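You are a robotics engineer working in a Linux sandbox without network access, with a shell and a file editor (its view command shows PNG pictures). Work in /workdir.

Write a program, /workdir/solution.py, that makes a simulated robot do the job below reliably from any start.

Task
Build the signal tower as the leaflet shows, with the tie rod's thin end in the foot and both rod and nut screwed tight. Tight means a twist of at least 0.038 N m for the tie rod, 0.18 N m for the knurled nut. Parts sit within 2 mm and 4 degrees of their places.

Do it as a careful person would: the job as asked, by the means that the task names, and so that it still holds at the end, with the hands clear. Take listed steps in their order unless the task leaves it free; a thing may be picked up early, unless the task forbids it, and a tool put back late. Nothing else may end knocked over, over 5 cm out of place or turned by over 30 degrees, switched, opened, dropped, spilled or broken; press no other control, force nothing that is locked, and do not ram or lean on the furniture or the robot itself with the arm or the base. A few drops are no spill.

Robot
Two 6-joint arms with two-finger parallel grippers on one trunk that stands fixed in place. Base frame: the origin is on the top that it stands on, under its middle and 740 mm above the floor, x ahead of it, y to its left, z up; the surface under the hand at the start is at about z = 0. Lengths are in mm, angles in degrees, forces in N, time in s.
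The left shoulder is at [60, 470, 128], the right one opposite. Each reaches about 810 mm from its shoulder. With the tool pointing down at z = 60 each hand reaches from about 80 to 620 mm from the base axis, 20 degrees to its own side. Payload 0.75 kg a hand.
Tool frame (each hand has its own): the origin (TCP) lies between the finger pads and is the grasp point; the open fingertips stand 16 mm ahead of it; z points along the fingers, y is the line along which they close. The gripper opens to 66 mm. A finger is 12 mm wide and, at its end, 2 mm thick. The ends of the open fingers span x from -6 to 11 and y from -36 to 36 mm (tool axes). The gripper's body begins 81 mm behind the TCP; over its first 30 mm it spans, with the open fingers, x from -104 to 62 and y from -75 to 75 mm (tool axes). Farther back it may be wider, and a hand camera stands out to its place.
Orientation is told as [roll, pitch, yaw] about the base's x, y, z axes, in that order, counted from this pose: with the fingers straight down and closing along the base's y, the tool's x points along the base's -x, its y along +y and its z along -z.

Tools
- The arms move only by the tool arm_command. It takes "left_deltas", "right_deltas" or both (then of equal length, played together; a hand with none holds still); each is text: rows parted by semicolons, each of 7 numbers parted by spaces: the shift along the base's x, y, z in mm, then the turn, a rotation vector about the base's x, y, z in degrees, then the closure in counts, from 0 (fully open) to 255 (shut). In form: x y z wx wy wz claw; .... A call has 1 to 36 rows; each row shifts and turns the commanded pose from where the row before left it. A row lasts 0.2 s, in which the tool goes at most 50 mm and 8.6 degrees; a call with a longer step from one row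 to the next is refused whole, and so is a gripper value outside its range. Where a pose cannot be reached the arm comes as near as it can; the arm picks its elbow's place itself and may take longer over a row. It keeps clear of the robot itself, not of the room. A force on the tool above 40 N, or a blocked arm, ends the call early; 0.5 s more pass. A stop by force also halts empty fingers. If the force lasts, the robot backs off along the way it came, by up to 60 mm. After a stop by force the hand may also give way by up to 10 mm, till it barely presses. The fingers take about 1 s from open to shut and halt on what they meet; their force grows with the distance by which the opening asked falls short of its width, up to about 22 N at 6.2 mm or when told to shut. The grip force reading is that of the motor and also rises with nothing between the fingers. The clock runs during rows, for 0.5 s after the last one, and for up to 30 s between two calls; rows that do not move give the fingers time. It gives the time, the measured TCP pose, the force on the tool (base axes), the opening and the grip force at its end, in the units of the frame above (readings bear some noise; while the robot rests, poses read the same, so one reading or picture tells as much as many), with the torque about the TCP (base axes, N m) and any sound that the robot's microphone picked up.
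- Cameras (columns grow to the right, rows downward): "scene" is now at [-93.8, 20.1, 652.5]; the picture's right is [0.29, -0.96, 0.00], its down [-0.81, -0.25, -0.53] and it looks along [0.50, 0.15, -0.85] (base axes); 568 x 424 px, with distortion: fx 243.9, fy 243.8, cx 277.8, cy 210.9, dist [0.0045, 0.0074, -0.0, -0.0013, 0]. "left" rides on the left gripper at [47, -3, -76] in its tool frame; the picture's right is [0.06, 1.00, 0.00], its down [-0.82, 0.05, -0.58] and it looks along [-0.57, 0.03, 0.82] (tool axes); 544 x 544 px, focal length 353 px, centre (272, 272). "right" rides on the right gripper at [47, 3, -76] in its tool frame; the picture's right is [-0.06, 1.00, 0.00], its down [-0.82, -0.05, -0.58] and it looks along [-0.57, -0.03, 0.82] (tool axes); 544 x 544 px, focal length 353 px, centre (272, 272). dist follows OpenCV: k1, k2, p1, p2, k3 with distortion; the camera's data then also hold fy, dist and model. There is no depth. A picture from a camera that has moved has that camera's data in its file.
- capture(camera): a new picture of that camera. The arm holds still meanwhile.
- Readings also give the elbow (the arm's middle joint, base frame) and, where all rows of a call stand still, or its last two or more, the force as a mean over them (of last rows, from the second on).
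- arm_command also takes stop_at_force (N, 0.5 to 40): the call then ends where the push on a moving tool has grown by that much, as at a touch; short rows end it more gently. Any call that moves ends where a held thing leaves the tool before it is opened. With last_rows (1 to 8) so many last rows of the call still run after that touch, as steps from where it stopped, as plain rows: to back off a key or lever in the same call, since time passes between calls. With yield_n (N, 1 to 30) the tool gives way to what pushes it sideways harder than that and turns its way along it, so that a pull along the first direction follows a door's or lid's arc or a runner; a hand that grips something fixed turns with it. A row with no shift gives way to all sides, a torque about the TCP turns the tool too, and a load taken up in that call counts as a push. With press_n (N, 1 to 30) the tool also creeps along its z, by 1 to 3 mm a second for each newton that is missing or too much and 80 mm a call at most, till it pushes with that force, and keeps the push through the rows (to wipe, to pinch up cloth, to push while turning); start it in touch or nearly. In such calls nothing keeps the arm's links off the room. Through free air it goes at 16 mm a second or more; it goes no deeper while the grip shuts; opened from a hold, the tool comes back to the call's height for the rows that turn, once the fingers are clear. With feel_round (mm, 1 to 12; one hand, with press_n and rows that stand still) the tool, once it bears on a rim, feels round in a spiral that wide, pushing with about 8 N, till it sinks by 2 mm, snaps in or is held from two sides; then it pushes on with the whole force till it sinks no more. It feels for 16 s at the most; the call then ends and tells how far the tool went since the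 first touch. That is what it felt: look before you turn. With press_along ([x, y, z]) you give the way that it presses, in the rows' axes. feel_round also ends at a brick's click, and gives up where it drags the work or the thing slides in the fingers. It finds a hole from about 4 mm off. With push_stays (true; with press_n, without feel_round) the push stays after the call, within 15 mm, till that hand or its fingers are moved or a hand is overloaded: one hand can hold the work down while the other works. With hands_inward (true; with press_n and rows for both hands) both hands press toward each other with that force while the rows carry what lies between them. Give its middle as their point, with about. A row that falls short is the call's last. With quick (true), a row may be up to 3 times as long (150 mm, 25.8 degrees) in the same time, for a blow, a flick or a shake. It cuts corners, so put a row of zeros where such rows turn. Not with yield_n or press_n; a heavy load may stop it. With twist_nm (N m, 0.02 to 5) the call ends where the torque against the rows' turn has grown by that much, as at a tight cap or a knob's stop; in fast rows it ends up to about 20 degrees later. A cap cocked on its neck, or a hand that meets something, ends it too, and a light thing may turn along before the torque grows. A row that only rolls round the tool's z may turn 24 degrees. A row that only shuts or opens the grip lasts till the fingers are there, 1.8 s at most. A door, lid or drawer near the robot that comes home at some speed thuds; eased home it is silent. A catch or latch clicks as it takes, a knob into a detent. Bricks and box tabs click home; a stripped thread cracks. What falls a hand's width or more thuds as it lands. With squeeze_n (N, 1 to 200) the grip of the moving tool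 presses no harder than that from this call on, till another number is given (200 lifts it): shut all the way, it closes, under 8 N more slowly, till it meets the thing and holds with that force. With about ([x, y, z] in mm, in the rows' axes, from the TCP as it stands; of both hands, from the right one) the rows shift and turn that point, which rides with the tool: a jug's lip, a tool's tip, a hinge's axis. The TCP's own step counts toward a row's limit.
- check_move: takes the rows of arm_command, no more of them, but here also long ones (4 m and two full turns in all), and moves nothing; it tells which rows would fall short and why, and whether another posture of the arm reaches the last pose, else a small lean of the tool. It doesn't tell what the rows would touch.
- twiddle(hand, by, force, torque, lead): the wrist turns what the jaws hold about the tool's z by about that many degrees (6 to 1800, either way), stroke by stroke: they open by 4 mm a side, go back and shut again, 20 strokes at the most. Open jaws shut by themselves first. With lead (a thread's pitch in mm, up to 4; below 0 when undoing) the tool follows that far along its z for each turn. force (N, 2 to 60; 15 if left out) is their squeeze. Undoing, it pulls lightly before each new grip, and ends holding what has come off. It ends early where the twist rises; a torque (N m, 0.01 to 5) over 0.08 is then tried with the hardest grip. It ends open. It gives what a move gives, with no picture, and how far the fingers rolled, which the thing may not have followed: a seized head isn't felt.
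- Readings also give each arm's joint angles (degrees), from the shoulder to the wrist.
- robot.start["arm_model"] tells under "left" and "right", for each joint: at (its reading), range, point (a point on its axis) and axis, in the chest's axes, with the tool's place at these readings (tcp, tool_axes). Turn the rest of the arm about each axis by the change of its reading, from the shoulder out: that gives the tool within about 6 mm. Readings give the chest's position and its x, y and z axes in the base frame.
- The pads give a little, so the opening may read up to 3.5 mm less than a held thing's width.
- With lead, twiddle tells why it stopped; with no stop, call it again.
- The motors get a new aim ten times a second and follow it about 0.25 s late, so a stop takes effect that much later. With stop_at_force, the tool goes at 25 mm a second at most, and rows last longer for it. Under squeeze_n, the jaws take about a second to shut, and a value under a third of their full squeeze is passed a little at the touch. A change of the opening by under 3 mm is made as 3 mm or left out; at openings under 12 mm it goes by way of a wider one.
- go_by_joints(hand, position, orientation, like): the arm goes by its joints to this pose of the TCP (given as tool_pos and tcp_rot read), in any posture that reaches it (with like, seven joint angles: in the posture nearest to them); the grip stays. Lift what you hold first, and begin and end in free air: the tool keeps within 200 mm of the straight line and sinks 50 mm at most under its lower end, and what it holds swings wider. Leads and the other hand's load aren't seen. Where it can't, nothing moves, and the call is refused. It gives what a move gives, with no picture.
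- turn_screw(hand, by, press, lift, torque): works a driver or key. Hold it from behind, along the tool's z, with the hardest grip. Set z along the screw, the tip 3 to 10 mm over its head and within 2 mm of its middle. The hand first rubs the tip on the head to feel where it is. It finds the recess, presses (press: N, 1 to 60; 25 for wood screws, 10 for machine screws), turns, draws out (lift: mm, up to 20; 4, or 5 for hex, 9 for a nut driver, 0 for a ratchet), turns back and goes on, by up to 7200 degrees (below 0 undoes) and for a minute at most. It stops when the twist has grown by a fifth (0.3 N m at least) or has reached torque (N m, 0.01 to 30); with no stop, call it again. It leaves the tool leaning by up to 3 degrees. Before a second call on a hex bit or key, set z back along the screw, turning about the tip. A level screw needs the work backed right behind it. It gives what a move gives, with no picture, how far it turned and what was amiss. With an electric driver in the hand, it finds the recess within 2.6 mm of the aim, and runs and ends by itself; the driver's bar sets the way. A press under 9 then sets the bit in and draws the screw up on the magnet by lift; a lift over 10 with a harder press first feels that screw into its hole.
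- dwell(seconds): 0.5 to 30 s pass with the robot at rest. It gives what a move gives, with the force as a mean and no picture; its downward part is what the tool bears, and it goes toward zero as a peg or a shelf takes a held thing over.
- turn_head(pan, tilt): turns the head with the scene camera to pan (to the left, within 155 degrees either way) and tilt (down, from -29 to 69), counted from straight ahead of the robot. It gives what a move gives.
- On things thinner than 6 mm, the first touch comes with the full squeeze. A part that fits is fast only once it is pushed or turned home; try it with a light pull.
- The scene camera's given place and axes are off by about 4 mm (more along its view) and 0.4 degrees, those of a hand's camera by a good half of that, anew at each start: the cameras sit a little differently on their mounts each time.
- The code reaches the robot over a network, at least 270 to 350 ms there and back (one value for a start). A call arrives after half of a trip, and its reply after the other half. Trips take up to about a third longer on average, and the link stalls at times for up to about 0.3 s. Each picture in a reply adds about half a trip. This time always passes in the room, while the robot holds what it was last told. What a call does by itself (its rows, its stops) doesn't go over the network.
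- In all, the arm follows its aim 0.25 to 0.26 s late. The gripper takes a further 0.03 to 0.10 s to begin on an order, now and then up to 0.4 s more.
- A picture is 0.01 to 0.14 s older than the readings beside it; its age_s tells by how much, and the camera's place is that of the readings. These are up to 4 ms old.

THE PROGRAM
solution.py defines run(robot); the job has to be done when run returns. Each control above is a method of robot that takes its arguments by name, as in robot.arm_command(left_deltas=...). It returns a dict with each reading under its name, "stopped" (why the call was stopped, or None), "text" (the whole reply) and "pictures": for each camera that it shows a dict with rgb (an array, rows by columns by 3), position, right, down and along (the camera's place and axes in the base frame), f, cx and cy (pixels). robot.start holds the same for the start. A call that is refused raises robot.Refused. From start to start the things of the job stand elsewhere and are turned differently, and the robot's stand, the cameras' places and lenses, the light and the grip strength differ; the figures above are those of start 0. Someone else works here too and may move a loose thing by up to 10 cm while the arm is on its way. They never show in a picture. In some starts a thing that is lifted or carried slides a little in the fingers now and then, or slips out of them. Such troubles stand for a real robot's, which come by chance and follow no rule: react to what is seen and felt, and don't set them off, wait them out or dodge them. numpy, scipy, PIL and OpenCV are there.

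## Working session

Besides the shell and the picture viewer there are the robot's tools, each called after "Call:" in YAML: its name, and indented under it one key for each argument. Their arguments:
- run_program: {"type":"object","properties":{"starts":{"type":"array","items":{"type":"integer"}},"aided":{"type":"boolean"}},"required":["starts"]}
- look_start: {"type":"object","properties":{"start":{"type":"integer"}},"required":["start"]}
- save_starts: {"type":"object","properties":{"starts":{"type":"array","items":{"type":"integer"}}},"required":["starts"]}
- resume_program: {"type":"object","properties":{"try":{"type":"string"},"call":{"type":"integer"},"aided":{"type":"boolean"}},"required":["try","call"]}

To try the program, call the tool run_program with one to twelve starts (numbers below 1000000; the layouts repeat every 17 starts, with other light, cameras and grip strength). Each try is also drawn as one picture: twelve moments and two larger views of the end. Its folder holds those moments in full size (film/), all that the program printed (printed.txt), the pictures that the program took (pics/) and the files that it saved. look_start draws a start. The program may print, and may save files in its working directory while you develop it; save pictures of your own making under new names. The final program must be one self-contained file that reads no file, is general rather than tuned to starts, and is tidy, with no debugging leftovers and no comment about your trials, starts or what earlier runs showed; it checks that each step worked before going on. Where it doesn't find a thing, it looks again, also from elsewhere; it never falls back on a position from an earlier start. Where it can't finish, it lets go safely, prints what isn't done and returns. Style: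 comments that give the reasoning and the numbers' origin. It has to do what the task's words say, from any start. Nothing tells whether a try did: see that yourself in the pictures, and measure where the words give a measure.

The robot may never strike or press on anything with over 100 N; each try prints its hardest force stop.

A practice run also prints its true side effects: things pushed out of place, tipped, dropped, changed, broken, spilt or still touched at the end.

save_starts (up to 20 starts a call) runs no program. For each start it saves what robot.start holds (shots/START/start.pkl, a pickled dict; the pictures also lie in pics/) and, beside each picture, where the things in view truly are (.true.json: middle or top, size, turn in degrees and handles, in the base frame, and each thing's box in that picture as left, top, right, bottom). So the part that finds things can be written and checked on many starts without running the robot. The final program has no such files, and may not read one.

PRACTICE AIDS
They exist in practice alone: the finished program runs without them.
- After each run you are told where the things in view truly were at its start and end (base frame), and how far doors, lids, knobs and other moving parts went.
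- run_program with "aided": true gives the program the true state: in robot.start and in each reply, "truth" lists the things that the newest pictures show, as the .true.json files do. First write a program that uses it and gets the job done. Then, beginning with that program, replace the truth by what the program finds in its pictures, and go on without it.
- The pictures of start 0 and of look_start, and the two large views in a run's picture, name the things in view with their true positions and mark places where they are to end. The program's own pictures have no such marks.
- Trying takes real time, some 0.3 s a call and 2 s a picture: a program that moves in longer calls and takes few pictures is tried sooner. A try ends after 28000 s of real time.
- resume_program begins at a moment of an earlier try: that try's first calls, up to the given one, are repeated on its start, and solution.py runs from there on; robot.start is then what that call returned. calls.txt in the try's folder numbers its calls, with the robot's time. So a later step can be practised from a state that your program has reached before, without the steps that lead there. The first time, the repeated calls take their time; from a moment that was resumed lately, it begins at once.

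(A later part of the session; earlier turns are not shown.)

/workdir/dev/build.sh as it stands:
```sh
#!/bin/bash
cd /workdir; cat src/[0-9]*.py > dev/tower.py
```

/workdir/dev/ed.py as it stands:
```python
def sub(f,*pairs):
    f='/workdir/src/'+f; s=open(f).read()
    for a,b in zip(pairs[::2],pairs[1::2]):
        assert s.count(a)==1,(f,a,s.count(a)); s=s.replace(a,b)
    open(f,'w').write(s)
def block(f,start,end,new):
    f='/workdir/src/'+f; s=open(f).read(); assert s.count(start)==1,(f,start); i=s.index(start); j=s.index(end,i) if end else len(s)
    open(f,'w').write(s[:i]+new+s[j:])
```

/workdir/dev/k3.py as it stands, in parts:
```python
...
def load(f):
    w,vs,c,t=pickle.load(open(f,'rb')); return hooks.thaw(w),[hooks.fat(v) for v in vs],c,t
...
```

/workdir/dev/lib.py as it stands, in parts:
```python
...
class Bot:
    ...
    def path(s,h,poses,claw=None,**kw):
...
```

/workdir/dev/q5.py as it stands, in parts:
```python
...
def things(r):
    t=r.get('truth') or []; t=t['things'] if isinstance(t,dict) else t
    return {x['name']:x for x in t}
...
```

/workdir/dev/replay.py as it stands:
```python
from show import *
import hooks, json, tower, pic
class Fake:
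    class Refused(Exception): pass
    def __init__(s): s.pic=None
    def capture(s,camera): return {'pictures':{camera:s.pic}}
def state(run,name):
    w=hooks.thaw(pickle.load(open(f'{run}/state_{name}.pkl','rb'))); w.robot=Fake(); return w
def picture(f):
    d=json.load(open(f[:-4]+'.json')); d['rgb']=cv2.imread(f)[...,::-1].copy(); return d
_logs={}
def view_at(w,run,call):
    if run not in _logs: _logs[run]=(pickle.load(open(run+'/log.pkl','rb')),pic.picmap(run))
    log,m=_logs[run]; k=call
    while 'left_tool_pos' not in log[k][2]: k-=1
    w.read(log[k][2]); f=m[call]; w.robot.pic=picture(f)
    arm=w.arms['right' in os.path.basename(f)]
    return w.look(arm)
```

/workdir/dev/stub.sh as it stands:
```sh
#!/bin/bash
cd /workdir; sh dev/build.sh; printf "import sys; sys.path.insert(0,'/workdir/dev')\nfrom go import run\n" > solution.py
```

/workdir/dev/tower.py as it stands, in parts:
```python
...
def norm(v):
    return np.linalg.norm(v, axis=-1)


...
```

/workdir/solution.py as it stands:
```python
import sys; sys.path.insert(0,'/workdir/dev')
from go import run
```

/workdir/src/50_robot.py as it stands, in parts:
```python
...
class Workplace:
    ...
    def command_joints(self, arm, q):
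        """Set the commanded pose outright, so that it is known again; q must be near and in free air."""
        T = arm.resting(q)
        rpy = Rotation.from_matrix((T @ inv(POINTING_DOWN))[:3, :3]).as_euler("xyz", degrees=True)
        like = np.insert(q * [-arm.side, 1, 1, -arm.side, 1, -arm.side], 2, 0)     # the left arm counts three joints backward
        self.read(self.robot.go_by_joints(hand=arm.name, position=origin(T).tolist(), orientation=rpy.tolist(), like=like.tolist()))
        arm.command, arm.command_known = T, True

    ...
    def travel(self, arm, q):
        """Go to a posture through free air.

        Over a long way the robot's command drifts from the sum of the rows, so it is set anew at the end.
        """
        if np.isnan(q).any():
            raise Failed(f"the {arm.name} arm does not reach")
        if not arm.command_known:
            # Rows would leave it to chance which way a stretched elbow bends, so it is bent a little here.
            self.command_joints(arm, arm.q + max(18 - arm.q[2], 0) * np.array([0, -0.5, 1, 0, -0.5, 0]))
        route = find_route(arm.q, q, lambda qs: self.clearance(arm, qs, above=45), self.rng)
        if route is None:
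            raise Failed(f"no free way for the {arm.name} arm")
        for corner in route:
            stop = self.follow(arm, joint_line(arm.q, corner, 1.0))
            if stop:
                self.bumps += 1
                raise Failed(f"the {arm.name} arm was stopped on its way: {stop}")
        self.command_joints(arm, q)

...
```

```bash
cd /workdir; sed -n 1,30p dev/q5.py | cut -c1-200; cat > dev/p2.py <<'E'
import sys; sys.path.insert(0,'dev')
from q5 import *
def short(m): return next((k for k in ('buzzer','white','blue','green','orange','cover','rod','nut','foot','red') if k in m.split() ),None)
log=pickle.load(open(sys.argv[1]+'/log.pkl','rb'))
last=None; shown=False
for k,(n,kw,r) in enumerate(log):
    if 'left_tool_pos' not in r: continue
    T={short(m):x for m,x in things(r).items()}
    if 'rod' in T and T['rod']['centre'][2]>140 and T['rod']['tilt']<3:
        if not shown: print(T['rod']); shown=True
        s=(T['rod']['yaw'],T['rod']['centre'][2],T.get('foot',{}).get('yaw'),T.get('nut',{}).get('yaw') if T.get('nut',{}).get('centre',[0,0,0])[2]>230 else None)
        if s!=last: print(k,n,s,r['left_joint angles'][-1],r['right_joint angles'][-1],r['left_finger_gap'],r['right_finger_gap'])
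        last=s
E
python3 dev/p2.py runs/050_start106 | cut -c1-400 | head -120
```

```text
from replay import *
def things(r):
    t=r.get('truth') or []; t=t['things'] if isinstance(t,dict) else t
    return {x['name']:x for x in t}
if __name__=='__main__':
  for run in sys.argv[1:]:
    log=pickle.load(open(run+'/log.pkl','rb')); print(run)
    ks=[k for k,l in enumerate(log) if 'twist_nm' in l[1]]
    for k in ks:
        n,kw,r=log[k]; a='left' if 'left_deltas' in kw else 'right'; T=things(r); T0=things(log[k-1][2])
        print(k,kw['twist_nm'],'wrist',round(abs(r[a+'_joint angles'][-1]-log[k-1][2][a+'_joint angles'][-1])),'M',log[k-1][2][a+'_moment'][2],r[a+'_moment'][2],bool(r['stopped']),*[f"{m[-4:]} {T0[m].
  print(T['tie rod'])
{'name': 'tie rod', 'centre': [165.0, -30.0, 186.0], 'size': [8.0, 8.0, 204.0], 'yaw': -165.0, 'tilt': 1, 'foot_top_z': [84.0, 288.0]}
91 arm_command (-165.0, 186.0, -90.0, None) -120.2 73.3 66.1 7.0
99 arm_command (-165.0, 169.0, -90.0, None) -101.7 69.4 66.1 7.0
100 arm_command (-166.0, 161.0, -90.0, None) -101.7 69.0 66.1 7.0
101 arm_command (-165.0, 161.0, -90.0, None) -101.7 69.0 66.1 7.0
102 arm_command (-165.0, 163.0, -90.0, None) -101.7 69.4 66.1 7.0
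103 arm_command (-165.0, 162.0, -90.0, None) -101.7 69.4 66.1 7.0
106 arm_command (-165.0, 163.0, -90.0, None) -101.7 69.4 66.1 7.0
107 arm_command (-165.0, 162.0, -90.0, None) -101.7 69.1 66.1 7.0
112 arm_command (-166.0, 156.0, -90.0, None) -101.7 66.8 66.1 7.0
142 arm_command (-105.0, 155.0, -90.0, None) -101.4 149.5 66.1 7.0
146 arm_command (-42.0, 154.0, -90.0, None) -101.4 149.3 66.1 7.0
147 arm_command (-43.0, 154.0, -90.0, None) -101.4 149.5 66.1 18.8
150 arm_command (21.0, 153.0, -90.0, None) -101.3 149.3 66.1 7.0
151 arm_command (20.0, 153.0, -90.0, None) -101.3 149.7 66.1 18.8
154 arm_command (87.0, 152.0, -90.0, None) -101.3 149.1 66.1 7.0
158 arm_command (150.0, 152.0, -90.0, None) -101.3 149.4 66.1 7.0
159 arm_command (149.0, 152.0, -90.0, None) -101.3 149.8 66.1 18.8
162 arm_command (-149.0, 151.0, -90.0, None) -101.3 149.4 66.1 7.0
166 arm_command (-88.0, 150.0, -90.0, None) -101.3 149.7 66.1 7.0
179 arm_command (-166.0, 150.0, -90.0, None) -101.3 149.3 66.1 7.0
381 arm_command (-166.0, 150.0, None, None) -101.2 -70.2 66.1 65.5
384 arm_command (-166.0, 150.0, -90.0, None) 75.6 -70.2 66.1 65.5
416 arm_command (-166.0, 150.0, None, None) 80.7 -70.3 65.5 65.5
418 arm_command (-166.0, 150.0, -90.0, None) 80.6 56.9 65.5 65.5
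445 arm_command (-166.0, 150.0, None, None) 80.4 75.3 65.5 66.1
447 arm_command (-166.0, 150.0, -90.0, None) 57.1 75.2 65.5 66.1
535 arm_command (-166.0, 150.0, None, None) 114.7 75.5 66.1 66.1
537 arm_command (-166.0, 150.0, -90.0, None) 115.3 54.5 66.1 66.1
574 arm_command (-166.0, 150.0, -90.0, -5.0) 115.3 118.5 66.1 24.4
575 arm_command (-166.0, 150.0, -90.0, -13.0) 115.3 119.1 66.1 24.4
608 arm_command (-166.0, 150.0, -91.0, 48.0) 115.3 149.1 66.1 24.9
612 arm_command (-167.0, 150.0, -91.0, 110.0) 115.3 149.0 66.1 24.9
613 arm_command (-167.0, 150.0, -91.0, 109.0) 115.3 149.2 66.1 35.8
616 arm_command (-167.0, 150.0, -91.0, 172.0) 115.3 149.1 66.1 24.9
617 arm_command (-167.0, 150.0, -91.0, 171.0) 115.3 149.6 66.1 35.8
620 arm_command (-167.0, 150.0, -91.0, -123.0) 115.3 149.2 66.1 24.4
621 arm_command (-167.0, 150.0, -91.0, -124.0) 115.3 149.3 66.1 36.4
624 arm_command (-167.0, 150.0, -92.0, -61.0) 115.3 149.3 66.1 24.4
628 arm_command (-167.0, 150.0, -92.0, 0.0) 115.3 149.5 66.1 24.1
632 arm_command (-167.0, 150.0, -92.0, 61.0) 115.3 149.6 66.1 24.4
651 arm_command (-167.0, 150.0, -92.0, 56.0) 115.3 -80.4 66.1 24.6
652 arm_command (-167.0, 150.0, -92.0, 51.0) 115.3 -75.2 66.1 24.6
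653 arm_command (-167.0, 150.0, -92.0, 46.0) 115.3 -70.2 66.1 24.6
654 arm_command (-167.0, 150.0, -92.0, 41.0) 115.3 -65.5 66.1 24.6
655 arm_command (-167.0, 150.0, -92.0, 36.0) 115.3 -60.1 66.1 24.6
656 arm_command (-167.0, 150.0, -92.0, 31.0) 115.3 -55.3 66.1 24.6
657 arm_command (-167.0, 150.0, -92.0, 25.0) 115.3 -50.3 66.1 24.4
658 arm_command (-167.0, 150.0, -92.0, 20.0) 115.3 -45.3 66.1 24.4
659 arm_command (-167.0, 150.0, -92.0, 15.0) 115.3 -40.4 66.1 24.4
660 arm_command (-167.0, 150.0, -92.0, 10.0) 115.3 -35.2 66.1 24.4
661 arm_command (-167.0, 150.0, -92.0, 5.0) 115.3 -30.4 66.1 24.6
662 arm_command (-167.0, 150.0, -92.0, 0.0) 115.3 -25.3 66.1 24.6
663 arm_command (-167.0, 150.0, -92.0, -5.0) 115.3 -20.2 66.1 24.6
664 arm_command (-167.0, 150.0, -92.0, -10.0) 115.3 -15.3 66.1 24.6
665 arm_command (-167.0, 150.0, -92.0, -15.0) 115.3 -10.5 66.1 24.6
666 arm_command (-167.0, 150.0, -92.0, -20.0) 115.3 -5.5 66.1 24.6
667 arm_command (-167.0, 150.0, -92.0, -25.0) 115.3 -0.5 66.1 24.4
668 arm_command (-168.0, 150.0, -92.0, -30.0) 115.3 4.5 66.1 24.6
669 arm_command (-168.0, 150.0, -93.0, -35.0) 115.3 9.6 66.1 24.4
670 arm_command (-168.0, 150.0, -93.0, -40.0) 115.3 14.3 66.1 24.4
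671 arm_command (-168.0, 150.0, -93.0, -45.0) 115.3 19.6 66.1 24.4
672 arm_command (-168.0, 150.0, -93.0, -50.0) 115.3 24.3 66.1 24.4
673 arm_command (-168.0, 150.0, -93.0, -55.0) 115.3 29.4 66.1 24.4
674 arm_command (-168.0, 150.0, -93.0, -60.0) 115.3 34.4 66.1 24.6
679 arm_command (-168.0, 150.0, None, -60.0) 115.3 -1.3 66.1 40.6
```

```bash
cd /workdir; for r in $(ls -d runs/*_start43 runs/*_start34 runs/*_start49); do [ -f $r/trace.txt ] && grep -q "tighten" $r/trace.txt && { echo $r; python3 dev/p2.py $r 2>/dev/null | awk '{print $1,$3,$4,$5,$6}' | sed -n '2,40p' | tr '\n' ';' | cut -c1-1100; echo; }; done
```

```text
runs/038_start34
79 (-170.0, 188.0, -90.0, None);80 (-170.0, 187.0, -90.0, None);82 (-170.0, 188.0, -90.0, None);87 (-170.0, 169.0, -90.0, None);88 (-170.0, 162.0, -90.0, None);89 (-170.0, 161.0, -90.0, None);91 (-170.0, 164.0, -90.0, None);93 (-170.0, 162.0, -90.0, None);94 (-170.0, 161.0, -90.0, None);100 (-170.0, 163.0, -90.0, None);101 (-170.0, 164.0, -90.0, None);103 (-170.0, 162.0, -90.0, None);104 (-170.0, 163.0, -90.0, None);106 (-170.0, 164.0, -90.0, None);107 (-170.0, 163.0, -90.0, None);112 (-170.0, 156.0, -90.0, None);135 (-109.0, 155.0, -90.0, None);136 (-110.0, 155.0, -90.0, None);138 (-109.0, 155.0, -90.0, None);139 (-49.0, 154.0, -90.0, None);143 (12.0, 153.0, -90.0, None);147 (72.0, 152.0, -90.0, None);151 (132.0, 152.0, -90.0, None);155 (-168.0, 151.0, -90.0, None);159 (-108.0, 150.0, -90.0, None);163 (-170.0, 150.0, -90.0, None);203 (-170.0, 150.0, None, None);206 (-170.0, 150.0, -90.0, None);235 (-170.0, 150.0, None, None);239 (-170.0, 150.0, -90.0, None);263 (-170.0, 150.0, None, None);265 (-170.0, 150.0, -90.0, None);297 (-170.0, 150.0, None, None);299 (-170.0, 150.0, -90.0, Non

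runs/038_start43
81 (-165.0, 188.0, -90.0, None);89 (-165.0, 170.0, -90.0, None);90 (-165.0, 166.0, -90.0, None);91 (-165.0, 161.0, -90.0, None);93 (-165.0, 162.0, -90.0, None);94 (-165.0, 165.0, -90.0, None);95 (-165.0, 163.0, -90.0, None);96 (-165.0, 162.0, -90.0, None);102 (-165.0, 163.0, -90.0, None);104 (-165.0, 161.0, -90.0, None);105 (-165.0, 162.0, -90.0, None);106 (-165.0, 164.0, -90.0, None);109 (-165.0, 163.0, -90.0, None);114 (-165.0, 156.0, -90.0, None);138 (-103.0, 155.0, -90.0, None);142 (-41.0, 154.0, -90.0, None);146 (22.0, 153.0, -90.0, None);150 (86.0, 152.0, -90.0, None);154 (148.0, 152.0, -90.0, None);158 (-150.0, 151.0, -90.0, None);159 (-151.0, 151.0, -90.0, None);161 (-150.0, 151.0, -90.0, None);162 (-90.0, 150.0, -90.0, None);166 (-165.0, 150.0, -90.0, None);313 (-165.0, 150.0, None, None);316 (-165.0, 150.0, -90.0, None);367 (-165.0, 150.0, None, None);370 (-165.0, 150.0, -90.0, None);473 (-165.0, 150.0, None, None);475 (-165.0, 150.0, -90.0, None);508 (-165.0, 150.0, -90.0, -53.0);509 (-165.0, 150.0, -90.0, -41.0);521 (-165.0, 150.0, -90.0, -42.0);522 (-165.0, 150.0, -90.0,

runs/038_start49
79 (-165.0, 189.0, -90.0, None);80 (-165.0, 187.0, -90.0, None);83 (-165.0, 188.0, -90.0, None);87 (-165.0, 170.0, -90.0, None);88 (-165.0, 163.0, -90.0, None);89 (-165.0, 161.0, -90.0, None);91 (-165.0, 164.0, -90.0, None);92 (-165.0, 162.0, -90.0, None);93 (-165.0, 164.0, -90.0, None);94 (-165.0, 165.0, -90.0, None);98 (-166.0, 156.0, -90.0, None);121 (-104.0, 155.0, -90.0, None);125 (-42.0, 154.0, -90.0, None);126 (-43.0, 154.0, -90.0, None);129 (19.0, 153.0, -90.0, None);130 (18.0, 153.0, -90.0, None);133 (80.0, 152.0, -90.0, None);137 (140.0, 152.0, -90.0, None);141 (-159.0, 151.0, -90.0, None);145 (-99.0, 150.0, -91.0, None);149 (-166.0, 150.0, -91.0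, None);214 (-166.0, 150.0, None, None);216 (-166.0, 150.0, -91.0, None);369 (-166.0, 150.0, None, None);372 (-166.0, 150.0, -91.0, None);380 (-166.0, 150.0, -91.0, 69.0);415 (-166.0, 150.0, -91.0, 130.0);419 (-166.0, 150.0, -91.0, -165.0);423 (-166.0, 150.0, -91.0, -103.0);427 (-167.0, 150.0, -92.0, -43.0);431 (-167.0, 150.0, -92.0, 18.0);435 (-167.0, 150.0, -92.0, 79.0);436 (-167.0, 150.0, -92.0, 78.0);439 (-167.0, 150.0, -92.0, 1

runs/039_start34
79 (-169.0, 188.0, -90.0, None);80 (-169.0, 187.0, -90.0, None);81 (-169.0, 188.0, -90.0, None);83 (-169.0, 189.0, -90.0, None);87 (-169.0, 169.0, -90.0, None);88 (-169.0, 162.0, -90.0, None);94 (-169.0, 164.0, -90.0, None);96 (-169.0, 163.0, -90.0, None);99 (-169.0, 164.0, -90.0, None);103 (-169.0, 163.0, -90.0, None);106 (-169.0, 165.0, -90.0, None);107 (-169.0, 163.0, -90.0, None);108 (-169.0, 162.0, -90.0, None);109 (-169.0, 161.0, -90.0, None);110 (-169.0, 164.0, -90.0, None);115 (-169.0, 156.0, -90.0, None);138 (-109.0, 155.0, -90.0, None);139 (-110.0, 155.0, -90.0, None);142 (-49.0, 154.0, -90.0, None);146 (12.0, 153.0, -90.0, None);147 (11.0, 153.0, -90.0, None);150 (71.0, 152.0, -90.0, None);154 (130.0, 152.0, -90.0, None);158 (-169.0, 151.0, -90.0, None);159 (-170.0, 151.0, -90.0, None);161 (-169.0, 151.0, -90.0, None);162 (-109.0, 150.0, -90.0, None);163 (-110.0, 150.0, -90.0, None);166 (-170.0, 150.0, -90.0, None);167 (-169.0, 150.0, -90.0, None);196 (-170.0, 150.0, -90.0, None);197 (-169.0, 150.0, -90.0, None);198 (-170.0, 150.0, -90.0, None);242 (-170.0, 150.0, None, No

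runs/039_start43
81 (-165.0, 190.0, -90.0, None);82 (-165.0, 189.0, -90.0, None);89 (-165.0, 170.0, -90.0, None);90 (-165.0, 163.0, -90.0, None);91 (-165.0, 162.0, -90.0, None);95 (-165.0, 161.0, -90.0, None);96 (-165.0, 163.0, -90.0, None);98 (-165.0, 162.0, -90.0, None);101 (-165.0, 161.0, -90.0, None);103 (-166.0, 156.0, -90.0, None);125 (-103.0, 155.0, -90.0, None);129 (-39.0, 154.0, -90.0, None);133 (27.0, 153.0, -90.0, None);137 (90.0, 152.0, -90.0, None);138 (89.0, 152.0, -90.0, None);141 (151.0, 152.0, -90.0, None);142 (150.0, 152.0, -90.0, None);144 (151.0, 152.0, -90.0, None);145 (-149.0, 151.0, -90.0, None);149 (-88.0, 150.0, -90.0, None);150 (-89.0, 150.0, -90.0, None);152 (-88.0, 150.0, -90.0, None);153 (-165.0, 150.0, -90.0, None);255 (-166.0, 150.0, -90.0, None);256 (-165.0, 150.0, -90.0, None);258 (-166.0, 150.0, -90.0, None);259 (-165.0, 150.0, -90.0, None);260 (-166.0, 150.0, -90.0, None);261 (-165.0, 150.0, -90.0, None);263 (-166.0, 150.0, -90.0, None);265 (-165.0, 150.0, -90.0, None);266 (-166.0, 150.0, -90.0, None);267 (-165.0, 150.0, -90.0, None);268 (-166.0, 150.0, -90.0, None)

runs/039_start49
85 (-166.0, 188.0, -90.0, None);93 (-166.0, 170.0, -90.0, None);94 (-165.0, 163.0, -90.0, None);95 (-166.0, 162.0, -90.0, None);98 (-166.0, 161.0, -90.0, None);100 (-165.0, 156.0, -90.0, None);123 (-104.0, 155.0, -90.0, None);127 (-42.0, 154.0, -90.0, None);128 (-43.0, 154.0, -90.0, None);130 (-42.0, 154.0, -90.0, None);131 (19.0, 153.0, -91.0, None);135 (80.0, 152.0, -91.0, None);136 (79.0, 152.0, -91.0, None);139 (140.0, 152.0, -91.0, None);143 (-159.0, 151.0, -91.0, None);147 (-98.0, 150.0, -91.0, None);151 (-167.0, 150.0, -91.0, None);253 (-167.0, 150.0, None, None);255 (-167.0, 150.0, -91.0, None);372 (-167.0, 150.0, None, None);374 (-167.0, 150.0, -91.0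, None);406 (-167.0, 150.0, -91.0, 43.0);407 (-167.0, 150.0, -91.0, 49.0);412 (-167.0, 150.0, -91.0, 52.0);436 (-167.0, 150.0, -92.0, 111.0);442 (-167.0, 150.0, -92.0, 170.0);446 (-167.0, 150.0, -92.0, -130.0);447 (-167.0, 150.0, -92.0, -131.0);450 (-167.0, 150.0, -92.0, -71.0);454 (-167.0, 150.0, -92.0, -11.0);455 (-167.0, 150.0, -92.0, -12.0);458 (-167.0, 150.0, -92.0, 49.0);459 (-167.0, 150.0, -92.0, 48.0);462 (-167.0, 150.0, 
```

```bash
cd /workdir; cat > dev/faults.json <<'E'
{"27": [["stop_screw","rod"]], "113": [["stop_screw","rod"]]}
E
sh dev/stub.sh
```

```text
(no output)
```

Call:
run_program:
  starts: [27,113]
  aided: true

```text
start 27: the program ran to its end; ended at 260 s after 142 calls; force stops 1, the hardest at 40 N; side effects: none; picture: runs/051_start27/film.png
truly, at the start (base frame, mm): buzzer middle [55.0, -220.0, 22.0], turned 26.0 degrees; white lamp tier middle [324.0, 30.0, 26.0], turned -46.0 degrees; blue lamp tier middle [264.0, -75.0, 26.0], turned 101.0 degrees; green lamp tier middle [53.0, 136.0, 21.0], turned -146.0 degrees; orange lamp tier middle [289.0, 333.0, 26.0], turned -77.0 degrees; red lamp tier middle [15.0, 227.0, 17.0], turned -113.0 degrees; tower cover middle [75.0, -103.0, 19.0], turned -23.0 degrees; tie rod middle [316.0, -158.0, 25.0], turned 0.0 degrees; knurled nut middle [234.0, -331.0, 8.0], turned 75.0 degrees; signal tower leaflet middle [473.0, -31.0, 133.0], turned -90.0 degrees; tower kit board middle [210.0, 20.0, 13.0], turned -90.0 degrees; tower foot middle [165.0, 20.0, 36.0], turned -90.0 degrees
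truly, at the end (base frame, mm): buzzer middle [55.0, -220.0, 22.0], turned 26.0 degrees; white lamp tier middle [324.0, 30.0, 26.0], turned -46.0 degrees; blue lamp tier middle [264.0, -75.0, 26.0], turned 101.0 degrees; green lamp tier middle [53.0, 136.0, 21.0], turned -146.0 degrees; orange lamp tier middle [289.0, 333.0, 26.0], turned -77.0 degrees; red lamp tier middle [15.0, 227.0, 17.0], turned -113.0 degrees; tower cover middle [75.0, -103.0, 19.0], turned -23.0 degrees; tie rod middle [165.0, 20.0, 156.0], turned -179.0 degrees; knurled nut middle [234.0, -331.0, 8.0], turned 75.0 degrees; tower foot middle [165.0, 20.0, 36.0], turned -90.0 degrees; tower kit board middle [210.0, 20.0, 13.0], turned -90.0 degrees; signal tower leaflet middle [473.0, -31.0, 133.0], turned -90.0 degrees
Trying again: the left arm was stopped on its way: stopped in row 15 (left hand): the force on the tool passed its limit at 40 N (the readings are from after the stop); the commanded pose is now the measured one.
STOP ['rod'] 259.7

start 113: the program ran to its end; ended at 245 s after 156 calls; force stops 0; side effects: none; picture: runs/051_start113/film.png
truly, at the start (base frame, mm): buzzer middle [189.0, -280.0, 26.0], turned -32.0 degrees; white lamp tier middle [325.0, 188.0, 26.0], turned -174.0 degrees; blue lamp tier middle [362.0, -169.0, 26.0], turned 76.0 degrees; green lamp tier middle [198.0, 194.0, 26.0], turned -47.0 degrees; orange lamp tier middle [288.0, 307.0, 21.0], turned 12.0 degrees; red lamp tier middle [241.0, 100.0, 26.0], turned -113.0 degrees; tower cover middle [161.0, 94.0, 16.0], turned -111.0 degrees; tie rod middle [416.0, -208.0, 25.0], turned 0.0 degrees; knurled nut middle [268.0, -338.0, 17.0], turned -119.0 degrees;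 tower foot middle [265.0, -30.0, 36.0], turned -90.0 degrees; tower kit board middle [310.0, -30.0, 13.0], turned -90.0 degrees; signal tower leaflet middle [567.0, -30.0, 133.0], turned -90.0 degrees
truly, at the end (base frame, mm): buzzer middle [189.0, -280.0, 26.0], turned -32.0 degrees; white lamp tier middle [325.0, 188.0, 26.0], turned -174.0 degrees; blue lamp tier middle [362.0, -169.0, 26.0], turned 76.0 degrees; green lamp tier middle [198.0, 194.0, 26.0], turned -47.0 degrees; orange lamp tier middle [288.0, 307.0, 21.0], turned 12.0 degrees; red lamp tier middle [241.0, 100.0, 26.0], turned -113.0 degrees; tower cover middle [161.0, 95.0, 16.0], turned -111.0 degrees; tie rod middle [265.0, -30.0, 156.0], turned -173.0 degrees; knurled nut middle [268.0, -338.0, 17.0], turned -119.0 degrees; tower foot middle [265.0, -30.0, 36.0], turned -90.0 degrees; tower kit board middle [310.0, -30.0, 13.0], turned -90.0 degrees; signal tower leaflet middle [567.0, -30.0, 133.0], turned -90.0 degrees
Trying again: the rod's tip did not find the hole.
STOP ['rod'] 244.8
```

```bash
cd /workdir; head -30 runs/051_start27/trace.txt | cut -c1-200; cd dev; python3 - <<'E'
import pickle,numpy as np
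log=pickle.load(open('../runs/051_start27/log.pkl','rb'))
ks=[k for k,l in enumerate(log) if l[2].get('stopped')]
print(ks)
for k,(n,kw,r) in enumerate(log):
    if k<5 or ks[0]-4<=k<=ks[0]+3:
        print(k,n,{a:(np.round(v,1).tolist() if isinstance(v,list) else v if 'deltas' not in a else len(v.split(';'))) for a,v in kw.items()})
        for a in ('left','right'):
            if a+'_tool_pos' in r: print('    ',a,r[a+'_tool_pos'],r[a+'_tcp_rot'],r[a+'_joint angles'],r[a+'_wrist_force'],r[a+'_elbow'],r['time_s'])
        if k==ks[0]: print(kw); print(r['text'])
E
```

```text
[2 5] Traceback (most recent call last):
  File "/workdir/dev/tower.py", line 1395, in prepare
    self.park(arm)
    ~~~~~~~~~^^^^^
  File "/workdir/dev/tower.py", line 1220, in park
    self.travel(arm, q)
    ~~~~~~~~~~~^^^^^^^^
  File "/workdir/dev/tower.py", line 1175, in travel
    raise Failed(f"the {arm.name} arm was stopped on its way: {stop}")
tower.Failed: the left arm was stopped on its way: stopped in row 15 (left hand): the force on the tool passed its limit at 40 N (the readings are from after the stop); the commanded pose is now the m

[31 50] tower 0.85 [0.1 1.3 0.2] [ 0.1 -0.1]
[71 123] found red [-196.6  209.4   20. ] 16
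[71 123] found orange [ 79.2 312.8  25. ] 0
[71 123] found green [-157.   116.4   21.8] 15
[71 123] found blue [ 54.  -95.3  25.9] 1
[71 123] found nut [  24.1 -351.5    8.2] 168
[71 123] found buzzer [-154.9 -240.6   20.8] 16
[71 123] found white [113.3   8.8  26.9] 0
[71 123] found cover [-135.3 -123.4   18.6] 1
[71 123] found rod [ 105.4 -184.3   28.3] 84
[75 141] measure rod [58.] [[104.8, -279.4, 29.2], [107.5, -75.5, 23.0]] [-2.1]
[75 141]    base 0.0
[79 151] measure rod [53. 57.] [[106.3, -283.5, 24.7], [106.4, -79.5, 26.2]] [-3.7, -8.0]
[79 151]    base 32.0
[79 151] found rod [ 106.3 -181.5   25.5] 90
[79 151] ==== CHECKPOINT prepared
[85 166] confirm rod 0.32 [0.2 0.  0. ] True
[85 166] found rod [ 106.6 -181.5   25.5] 90
[87 170]    settle [1.3 0.4 0.4]
[2]
0 start {}
     left [350.8, 34.5, 225.7] [1.0, 0.7, -0.4] [56.3, 49.7, 0.0, 10.7, 0.0, 120.9, 55.8] [0.1, -0.1, 0.0] [209.1, 247.9, 277.0] 0.0
     right [321.6, -267.2, 295.8] [-0.7, 1.0, 0.1] [37.8, -3.2, 0.0, 80.8, 0.1, 103.7, 37.6] [0.0, 0.3, 0.1] [93.0, -444.0, 431.0] 0.0
1 go_by_joints {'hand': 'left', 'position': [349.0, 37.2, 241.0], 'orientation': [-0.6, -0.4, -0.4], 'like': [56.3, 46.0, 0.0, 18.0, 0.0, 117.2, 55.9]}
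     left [350.9, 34.5, 219.1] [1.8, 1.2, -0.4] [56.3, 50.4, 0.0, 10.6, 0.0, 121.2, 55.8] [0.7, -0.7, -2.0] [209.0, 245.8, 272.9] 1.4
     right [321.8, -267.2, 295.8] [-0.7, 0.9, 0.1] [37.8, -3.2, 0.0, 80.8, 0.0, 103.7, 37.6] [0.0, 0.2, -0.6] [93.9, -444.0, 431.0] 1.4
2 arm_command {'left_deltas': 16}
     left [518.1, 301.8, 319.4] [-6.6, -3.9, 36.4] [20.0, 43.2, 0.0, 1.9, 0.6, 127.2, 56.5] [-8.4, 2.2, -3.6] [293.9, 385.0, 306.1] 5.1
     right [321.9, -267.2, 295.8] [-0.8, 0.9, 0.1] [37.8, -3.2, 0.0, 80.8, 0.0, 103.7, 37.6] [-0.3, 0.1, -0.6] [93.9, -444.0, 431.0] 5.1
{'left_deltas': '11.5614 10.3988 7.3756 -0.6200 -0.4269 1.7017 0;20.9306 23.9335 9.6339 -0.6722 -0.5075 3.4660 0;17.9832 26.1813 10.7764 -1.0881 -0.9313 3.4662 0;14.6748 28.1776 9.1271 -1.0231 -0.9887 3.4663 0;11.2214 29.6966 7.3690 -0.9556 -1.0422 3.4665 0;7.6908 30.7317 5.5157 -0.8858 -1.0917 3.4666 0;4.1504 31.2860 3.5814 -0.8140 -1.1373 3.4667 0;0.6652 31.3718 1.5802 -0.7405 -1.1789 3.4669 0;-2.7027 31.0098 -0.4733 -0.6652 -1.2166 3.4670 0;-5.8954 30.2291 -2.5648 -0.5886 -1.2504 3.4671 0;-8.8605 29.0661 -4.6798 -0.5106 -1.2803 3.4672 0;-11.5514 27.5635 -6.8039 -0.4314 -1.3062 3.4674 0;-13.9286 25.7699 -8.9227 -0.3513 -1.3282 3.4675 0;-15.9602 23.7381 -11.0221 -0.2702 -1.3462 3.4676 0;-17.6222 21.5246 -13.0880 -0.1884 -1.3603 3.4677 0;-7.4283 7.9605 -5.8035 -0.0523 -0.5470 1.3872 0'}
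time_s: 5.1
left_tool_pos: [518.1, 301.8, 319.4]
left_tcp_rot: [-6.6, -3.9, 36.4]
left_wrist_force: [-8.4, 2.2, -3.6]
left_moment: [-0.08, -0.57, 0.34]
left_finger_gap: 66.0
left_gripper_force: 0.1
left_joint angles: [20.0, 43.2, 0.0, 1.9, 0.6, 127.2, 56.5]
left_elbow: [293.9, 385.0, 306.1]
right_tool_pos: [321.9, -267.2, 295.8]
right_tcp_rot: [-0.8, 0.9, 0.1]
right_wrist_force: [-0.3, 0.1, -0.6]
right_moment: [0.02, -0.03, 0.04]
right_finger_gap: 66.0
right_gripper_force: 0.0
right_joint angles: [37.8, -3.2, 0.0, 80.8, 0.0, 103.7, 37.6]
right_elbow: [93.9, -444.0, 431.0]
left joints allow a turn about the tool's z of: [0.0, 0.0]
chest position: [0.2, -0.1, 128.2]
chest axes: [[1.0, 0.0001, 0.0001], [-0.0001, 1.0, 0.0], [-0.0001, 0.0, 1.0]]
head pan, tilt: [3.8, 68.8]
stops so far: 1, the hardest at 40 N
stopped in row 15 (left hand): the force on the tool passed its limit at 40 N (the readings are from after the stop); the commanded pose is now the measured one
3 go_by_joints {'hand': 'left', 'position': [514.1, 303.2, 332.5], 'orientation': [-8.1, -4.9, 36.5], 'like': [20.0, 33.8, 0.0, 20.9, 0.5, 117.6, 56.4]}
     left [515.6, 300.8, 325.3] [-7.0, -4.1, 36.3] [20.2, 41.9, 0.0, 3.3, 0.7, 126.7, 56.6] [3.2, -1.6, 4.5] [290.2, 386.0, 311.0] 6.9
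     right [321.9, -267.3, 295.9] [-0.8, 0.9, 0.1] [37.8, -3.2, 0.0, 80.8, 0.0, 103.7, 37.6] [-0.2, -0.4, 0.1] [93.9, -444.0, 431.0] 6.9
4 arm_command {'left_deltas': 3}
     left [490.5, 291.6, 332.8] [-5.4, -1.5, 33.8] [21.8, 30.8, 0.0, 23.2, 2.1, 120.7, 56.6] [4.5, -1.4, 3.0] [249.9, 394.0, 354.9] 8.6
     right [321.9, -267.2, 295.9] [-0.8, 0.9, 0.1] [37.8, -3.2, 0.0, 80.8, 0.0, 103.7, 37.6] [-0.1, -0.6, 0.7] [93.9, -444.0, 431.0] 8.6
5 arm_command {'left_deltas': 15}
     left [355.9, 444.4, 237.2] [-16.5, -11.0, 52.8] [5.0, -24.6, 0.0, 114.6, -0.2, 70.2, 56.2] [3.3, -0.4, 2.0] [-9.9, 475.8, 426.0] 12.4
     right [321.8, -267.2, 295.9] [-0.8, 0.9, 0.1] [37.8, -3.2, 0.0, 80.8, 0.0, 103.7, 37.6] [0.6, -0.1, -0.7] [93.9, -444.0, 431.0] 12.4
```

View /workdir/runs/051_start27/film.png

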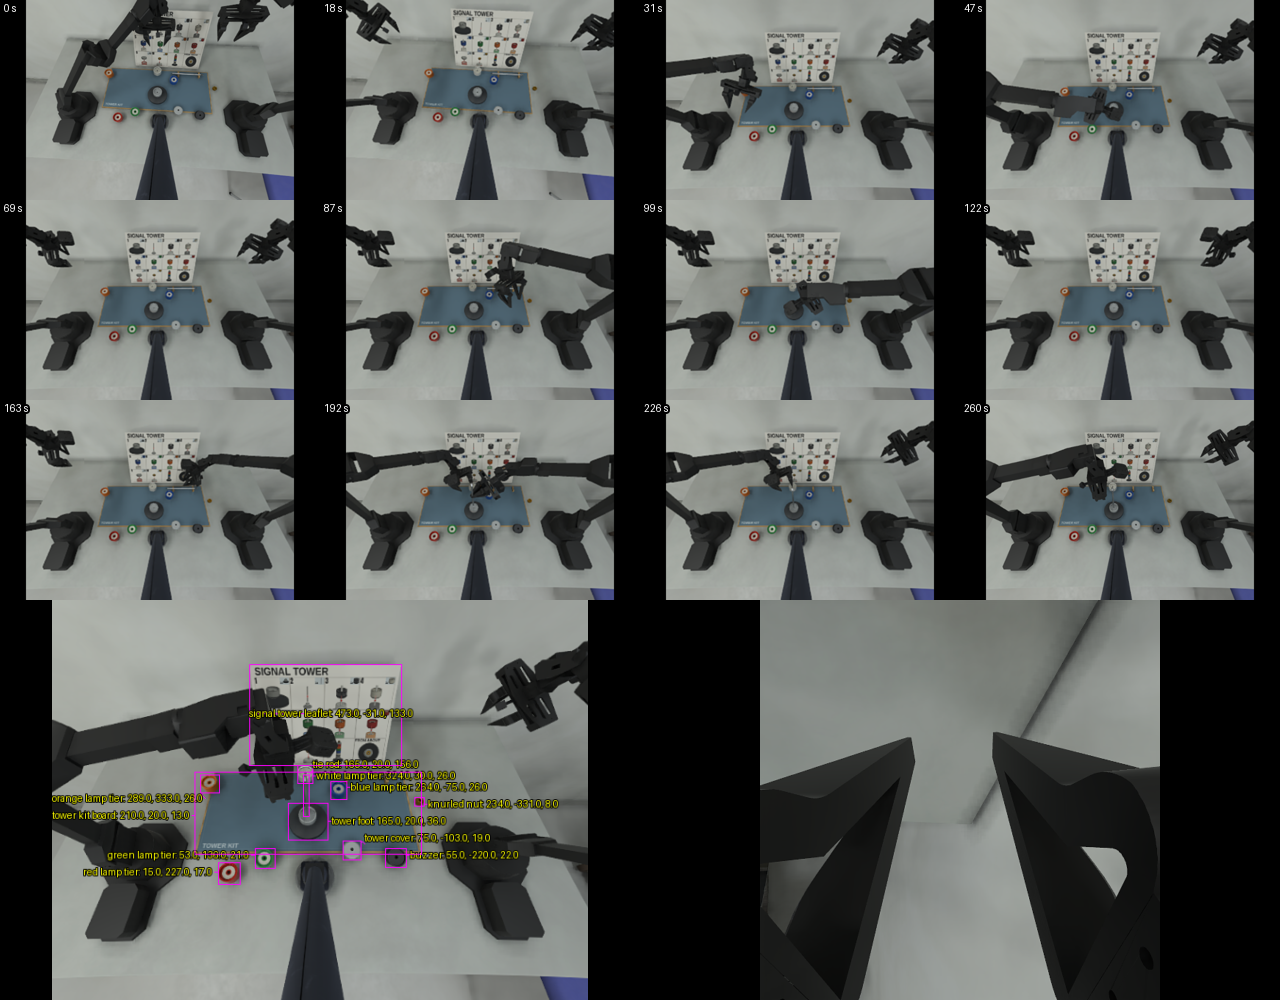

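```bash
cd /workdir; python3 - <<'E'
import sys; sys.path.insert(0,'dev')
from ed import sub
sub('50_robot.py',
'''            # Rows would leave it to chance which way a stretched elbow bends, so it is bent a little here.
            self.command_joints(arm, arm.q + max(18 - arm.q[2], 0) * np.array([0, -0.5, 1, 0, -0.5, 0]))
''',
'''            # Rows may bend a stretched elbow (11 degrees) the wrong way; at 35 only the right way is within its range.
            bend = 35 - arm.q[2] if self.reply[arm.name + "_joint angles"][3] < 16 else 0
            self.command_joints(arm, arm.q + bend * np.array([0, -0.5, 1, 0, -0.5, 0]))
''')
E
cat > dev/faults.json <<'E'
{"27": [["stop_screw","rod"]], "113": [["stop_screw","rod"]], "29": [["stop_screw","rod"]]}
E
sh dev/stub.sh; cat > dev/p3.py <<'E'
import sys; sys.path.insert(0,'dev')
from q5 import *
import glob,re,collections
seen=collections.defaultdict(list)
for run in sorted(glob.glob('runs/*')):
    try: log=pickle.load(open(run+'/log.pkl','rb'))
    except Exception: continue
    pos={}
    for k,(n,kw,r) in enumerate(log):
        if 'left_tool_pos' not in r: continue
        for m,x in things(r).items():
            c=np.array(x['centre'])
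            if m in pos and norm(c-pos[m][0])>15 and abs(c[2]-pos[m][0][2])<12 and c[2]<45+100*('leaflet' in m) and min(norm(c-r[a+'_tool_pos']) for a in ('left','right'))>45 and k-pos[m][1]<3 and min(r['left_finger_gap'],r['right_finger_gap'])>28: seen[m].append((run[5:],k,round(norm(c-pos[m][0]))))
            pos[m]=(c,k)
for m,v in seen.items(): print(m,len(v),v[:12])
E
python3 dev/p3.py | cut -c1-420; grep -n -B22 "did not find the hole" runs/051_start113/trace.txt | cut -c1-170 | head -40
```

```text
15-[76 123] found rod [ 106.1 -180.6   25.6] 90
16-[76 123] ==== CHECKPOINT prepared
17-[81 135] confirm rod 0.32 [ 0.2 -0.   0. ] True
18-[81 135] found rod [ 106.4 -180.6   25.6] 90
19-[83 140]    settle [ 1.1 -0.3  0.6]
20-[84 141] take rod [ 1.2 -0.4  0.7] 7.0 [ 22.5  19.1 109.   41.5  46.9 -85.6]
21-[94 160] tower 0.9 [-0.   0.5  0.4] [ 0. -0.]
22-[94 160]   rod 0.91 0.86 [-0.7  0.5 -2.2 -0.  -0.  -0. ] 0.1 tip [-0.7  1.2 27.9]
23-[95 162]    settle [ 0.3  0.  -5.9]
24-[96 163]    settle [-0.  -0.5 -0.2]
25-[100 166] tower 0.9 [-0.  -0.   0.4] [ 0. -0.]
26-[100 166]   rod 0.91 0.92 [ 0.2 -0.1  0.5  0.2 -0.1 -0. ] 0.0 tip [0.7 0.7 4.1]
27-[105 172] tower 0.9 [-0.2 -0.2  0.2] [ 0.  -0.1]
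28-[105 172]   rod 0.91 0.91 [ 2.7 -1.3 -0.5 -0.6 -1.5  0. ] -0.1 tip [ 2.   1.5 -0. ]
29-[106 174] Traceback (most recent call last):
30-  File "/workdir/dev/tower.py", line 1825, in mount
31-    self.insert_rod(arm, heading)
32-    ~~~~~~~~~~~~~~~^^^^^^^^^^^^^^
33-  File "/workdir/dev/faults.py", line 30, in insert2
34-    insert(w,arm,heading)
35-    ~~~~~~^^^^^^^^^^^^^^^
36-  File "/workdir/dev/tower.py", line 1765, in insert_rod
37:    raise Failed("the rod's tip did not find the hole")
38:tower.Failed: the rod's tip did not find the holeTraceback (most recent call last):
  File "/workdir/dev/p3.py", line 9, in <module>
    for k,(n,kw,r) in enumerate(log):
          ^^^^^^^^
ValueError: too many values to unpack (expected 3)
```

Call:
run_program:
  starts: [27,113,29]
  aided: true

```text
start 27: the program ran to its end; ended at 254 s after 139 calls; force stops 1, the hardest at 40 N; side effects: none; picture: runs/052_start27/film.png
truly, at the start (base frame, mm): buzzer middle [55.0, -220.0, 22.0], turned 26.0 degrees; white lamp tier middle [324.0, 30.0, 26.0], turned -46.0 degrees; blue lamp tier middle [264.0, -75.0, 26.0], turned 101.0 degrees; green lamp tier middle [53.0, 136.0, 21.0], turned -146.0 degrees; orange lamp tier middle [289.0, 333.0, 26.0], turned -77.0 degrees; red lamp tier middle [15.0, 227.0, 17.0], turned -113.0 degrees; tower cover middle [75.0, -103.0, 19.0], turned -23.0 degrees; tie rod middle [316.0, -158.0, 25.0], turned 0.0 degrees; knurled nut middle [234.0, -331.0, 8.0], turned 75.0 degrees; signal tower leaflet middle [473.0, -31.0, 133.0], turned -90.0 degrees; tower kit board middle [210.0, 20.0, 13.0], turned -90.0 degrees; tower foot middle [165.0, 20.0, 36.0], turned -90.0 degrees
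truly, at the end (base frame, mm): buzzer middle [55.0, -220.0, 22.0], turned 26.0 degrees; white lamp tier middle [324.0, 30.0, 26.0], turned -46.0 degrees; blue lamp tier middle [264.0, -75.0, 26.0], turned 101.0 degrees; green lamp tier middle [53.0, 136.0, 21.0], turned -146.0 degrees; orange lamp tier middle [289.0, 333.0, 26.0], turned -77.0 degrees; red lamp tier middle [15.0, 227.0, 17.0], turned -113.0 degrees; tower cover middle [75.0, -103.0, 19.0], turned -23.0 degrees; tie rod middle [165.0, 20.0, 156.0], turned -176.0 degrees; knurled nut middle [234.0, -331.0, 8.0], turned 75.0 degrees; tower foot middle [165.0, 20.0, 36.0], turned -90.0 degrees; tower kit board middle [210.0, 20.0, 13.0], turned -90.0 degrees; signal tower leaflet middle [473.0, -31.0, 133.0], turned -90.0 degrees
Trying again: the left arm was stopped on its way: stopped in row 14 (left hand): the force on the tool passed its limit at 40 N (the readings are from after the stop); the commanded pose is now the measured one.
STOP ['rod'] 254.2

start 113: the program ran to its end; ended at 226 s after 132 calls; force stops 0; side effects: none; picture: runs/052_start113/film.png
truly, at the start (base frame, mm): buzzer middle [189.0, -280.0, 26.0], turned -32.0 degrees; white lamp tier middle [325.0, 188.0, 26.0], turned -174.0 degrees; blue lamp tier middle [362.0, -169.0, 26.0], turned 76.0 degrees; green lamp tier middle [198.0, 194.0, 26.0], turned -47.0 degrees; orange lamp tier middle [288.0, 307.0, 21.0], turned 12.0 degrees; red lamp tier middle [241.0, 100.0, 26.0], turned -113.0 degrees; tower cover middle [161.0, 94.0, 16.0], turned -111.0 degrees; tie rod middle [416.0, -208.0, 25.0], turned 0.0 degrees; knurled nut middle [268.0, -338.0, 17.0], turned -119.0 degrees;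 tower foot middle [265.0, -30.0, 36.0], turned -90.0 degrees; tower kit board middle [310.0, -30.0, 13.0], turned -90.0 degrees; signal tower leaflet middle [567.0, -30.0, 133.0], turned -90.0 degrees
truly, at the end (base frame, mm): buzzer middle [189.0, -280.0, 26.0], turned -32.0 degrees; white lamp tier middle [325.0, 188.0, 26.0], turned -174.0 degrees; blue lamp tier middle [362.0, -169.0, 26.0], turned 76.0 degrees; green lamp tier middle [198.0, 194.0, 26.0], turned -47.0 degrees; orange lamp tier middle [288.0, 307.0, 21.0], turned 12.0 degrees; red lamp tier middle [241.0, 100.0, 26.0], turned -113.0 degrees; tower cover middle [161.0, 95.0, 16.0], turned -111.0 degrees; tie rod middle [265.0, -30.0, 156.0], turned -174.0 degrees; knurled nut middle [268.0, -338.0, 17.0], turned -119.0 degrees; tower foot middle [265.0, -30.0, 36.0], turned -90.0 degrees; tower kit board middle [310.0, -30.0, 13.0], turned -90.0 degrees; signal tower leaflet middle [567.0, -30.0, 133.0], turned -90.0 degrees
STOP ['rod'] 226.2

start 29: the program ran to its end; ended at 251 s after 144 calls; force stops 0; side effects: none; picture: runs/052_start29/film.png
truly, at the start (base frame, mm): buzzer middle [106.0, -265.0, 26.0], turned 112.0 degrees; white lamp tier middle [335.0, 104.0, 26.0], turned 82.0 degrees; blue lamp tier middle [237.0, -105.0, 26.0], turned 59.0 degrees; green lamp tier middle [92.0, 240.0, 26.0], turned 12.0 degrees; orange lamp tier middle [222.0, 245.0, 26.0], turned 42.0 degrees; red lamp tier middle [80.0, 162.0, 26.0], turned -111.0 degrees; tower cover middle [154.0, -82.0, 19.0], turned -167.0 degrees; tie rod middle [316.0, -158.0, 25.0], turned 0.0 degrees; knurled nut middle [203.0, -226.0, 17.0], turned -54.0 degrees; tower kit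 board middle [210.0, 20.0, 13.0], turned -90.0 degrees; tower foot middle [165.0, 20.0, 36.0], turned -90.0 degrees; signal tower leaflet middle [483.0, 8.0, 133.0], turned -90.0 degrees
truly, at the end (base frame, mm): buzzer middle [106.0, -265.0, 26.0], turned 112.0 degrees; white lamp tier middle [335.0, 104.0, 26.0], turned 82.0 degrees; blue lamp tier middle [237.0, -105.0, 26.0], turned 59.0 degrees; green lamp tier middle [92.0, 240.0, 26.0], turned 12.0 degrees; orange lamp tier middle [222.0, 245.0, 26.0], turned 42.0 degrees; red lamp tier middle [80.0, 162.0, 26.0], turned -111.0 degrees; tower cover middle [154.0, -82.0, 19.0], turned -167.0 degrees; tie rod middle [165.0, 20.0, 156.0], turned -175.0 degrees; knurled nut middle [203.0, -226.0, 17.0], turned -54.0 degrees; tower foot middle [165.0, 20.0, 36.0], turned -90.0 degrees; tower kit board middle [210.0, 20.0, 13.0], turned -90.0 degrees; signal tower leaflet middle [483.0, 8.0, 133.0], turned -90.0 degrees
STOP ['rod'] 251.3
```

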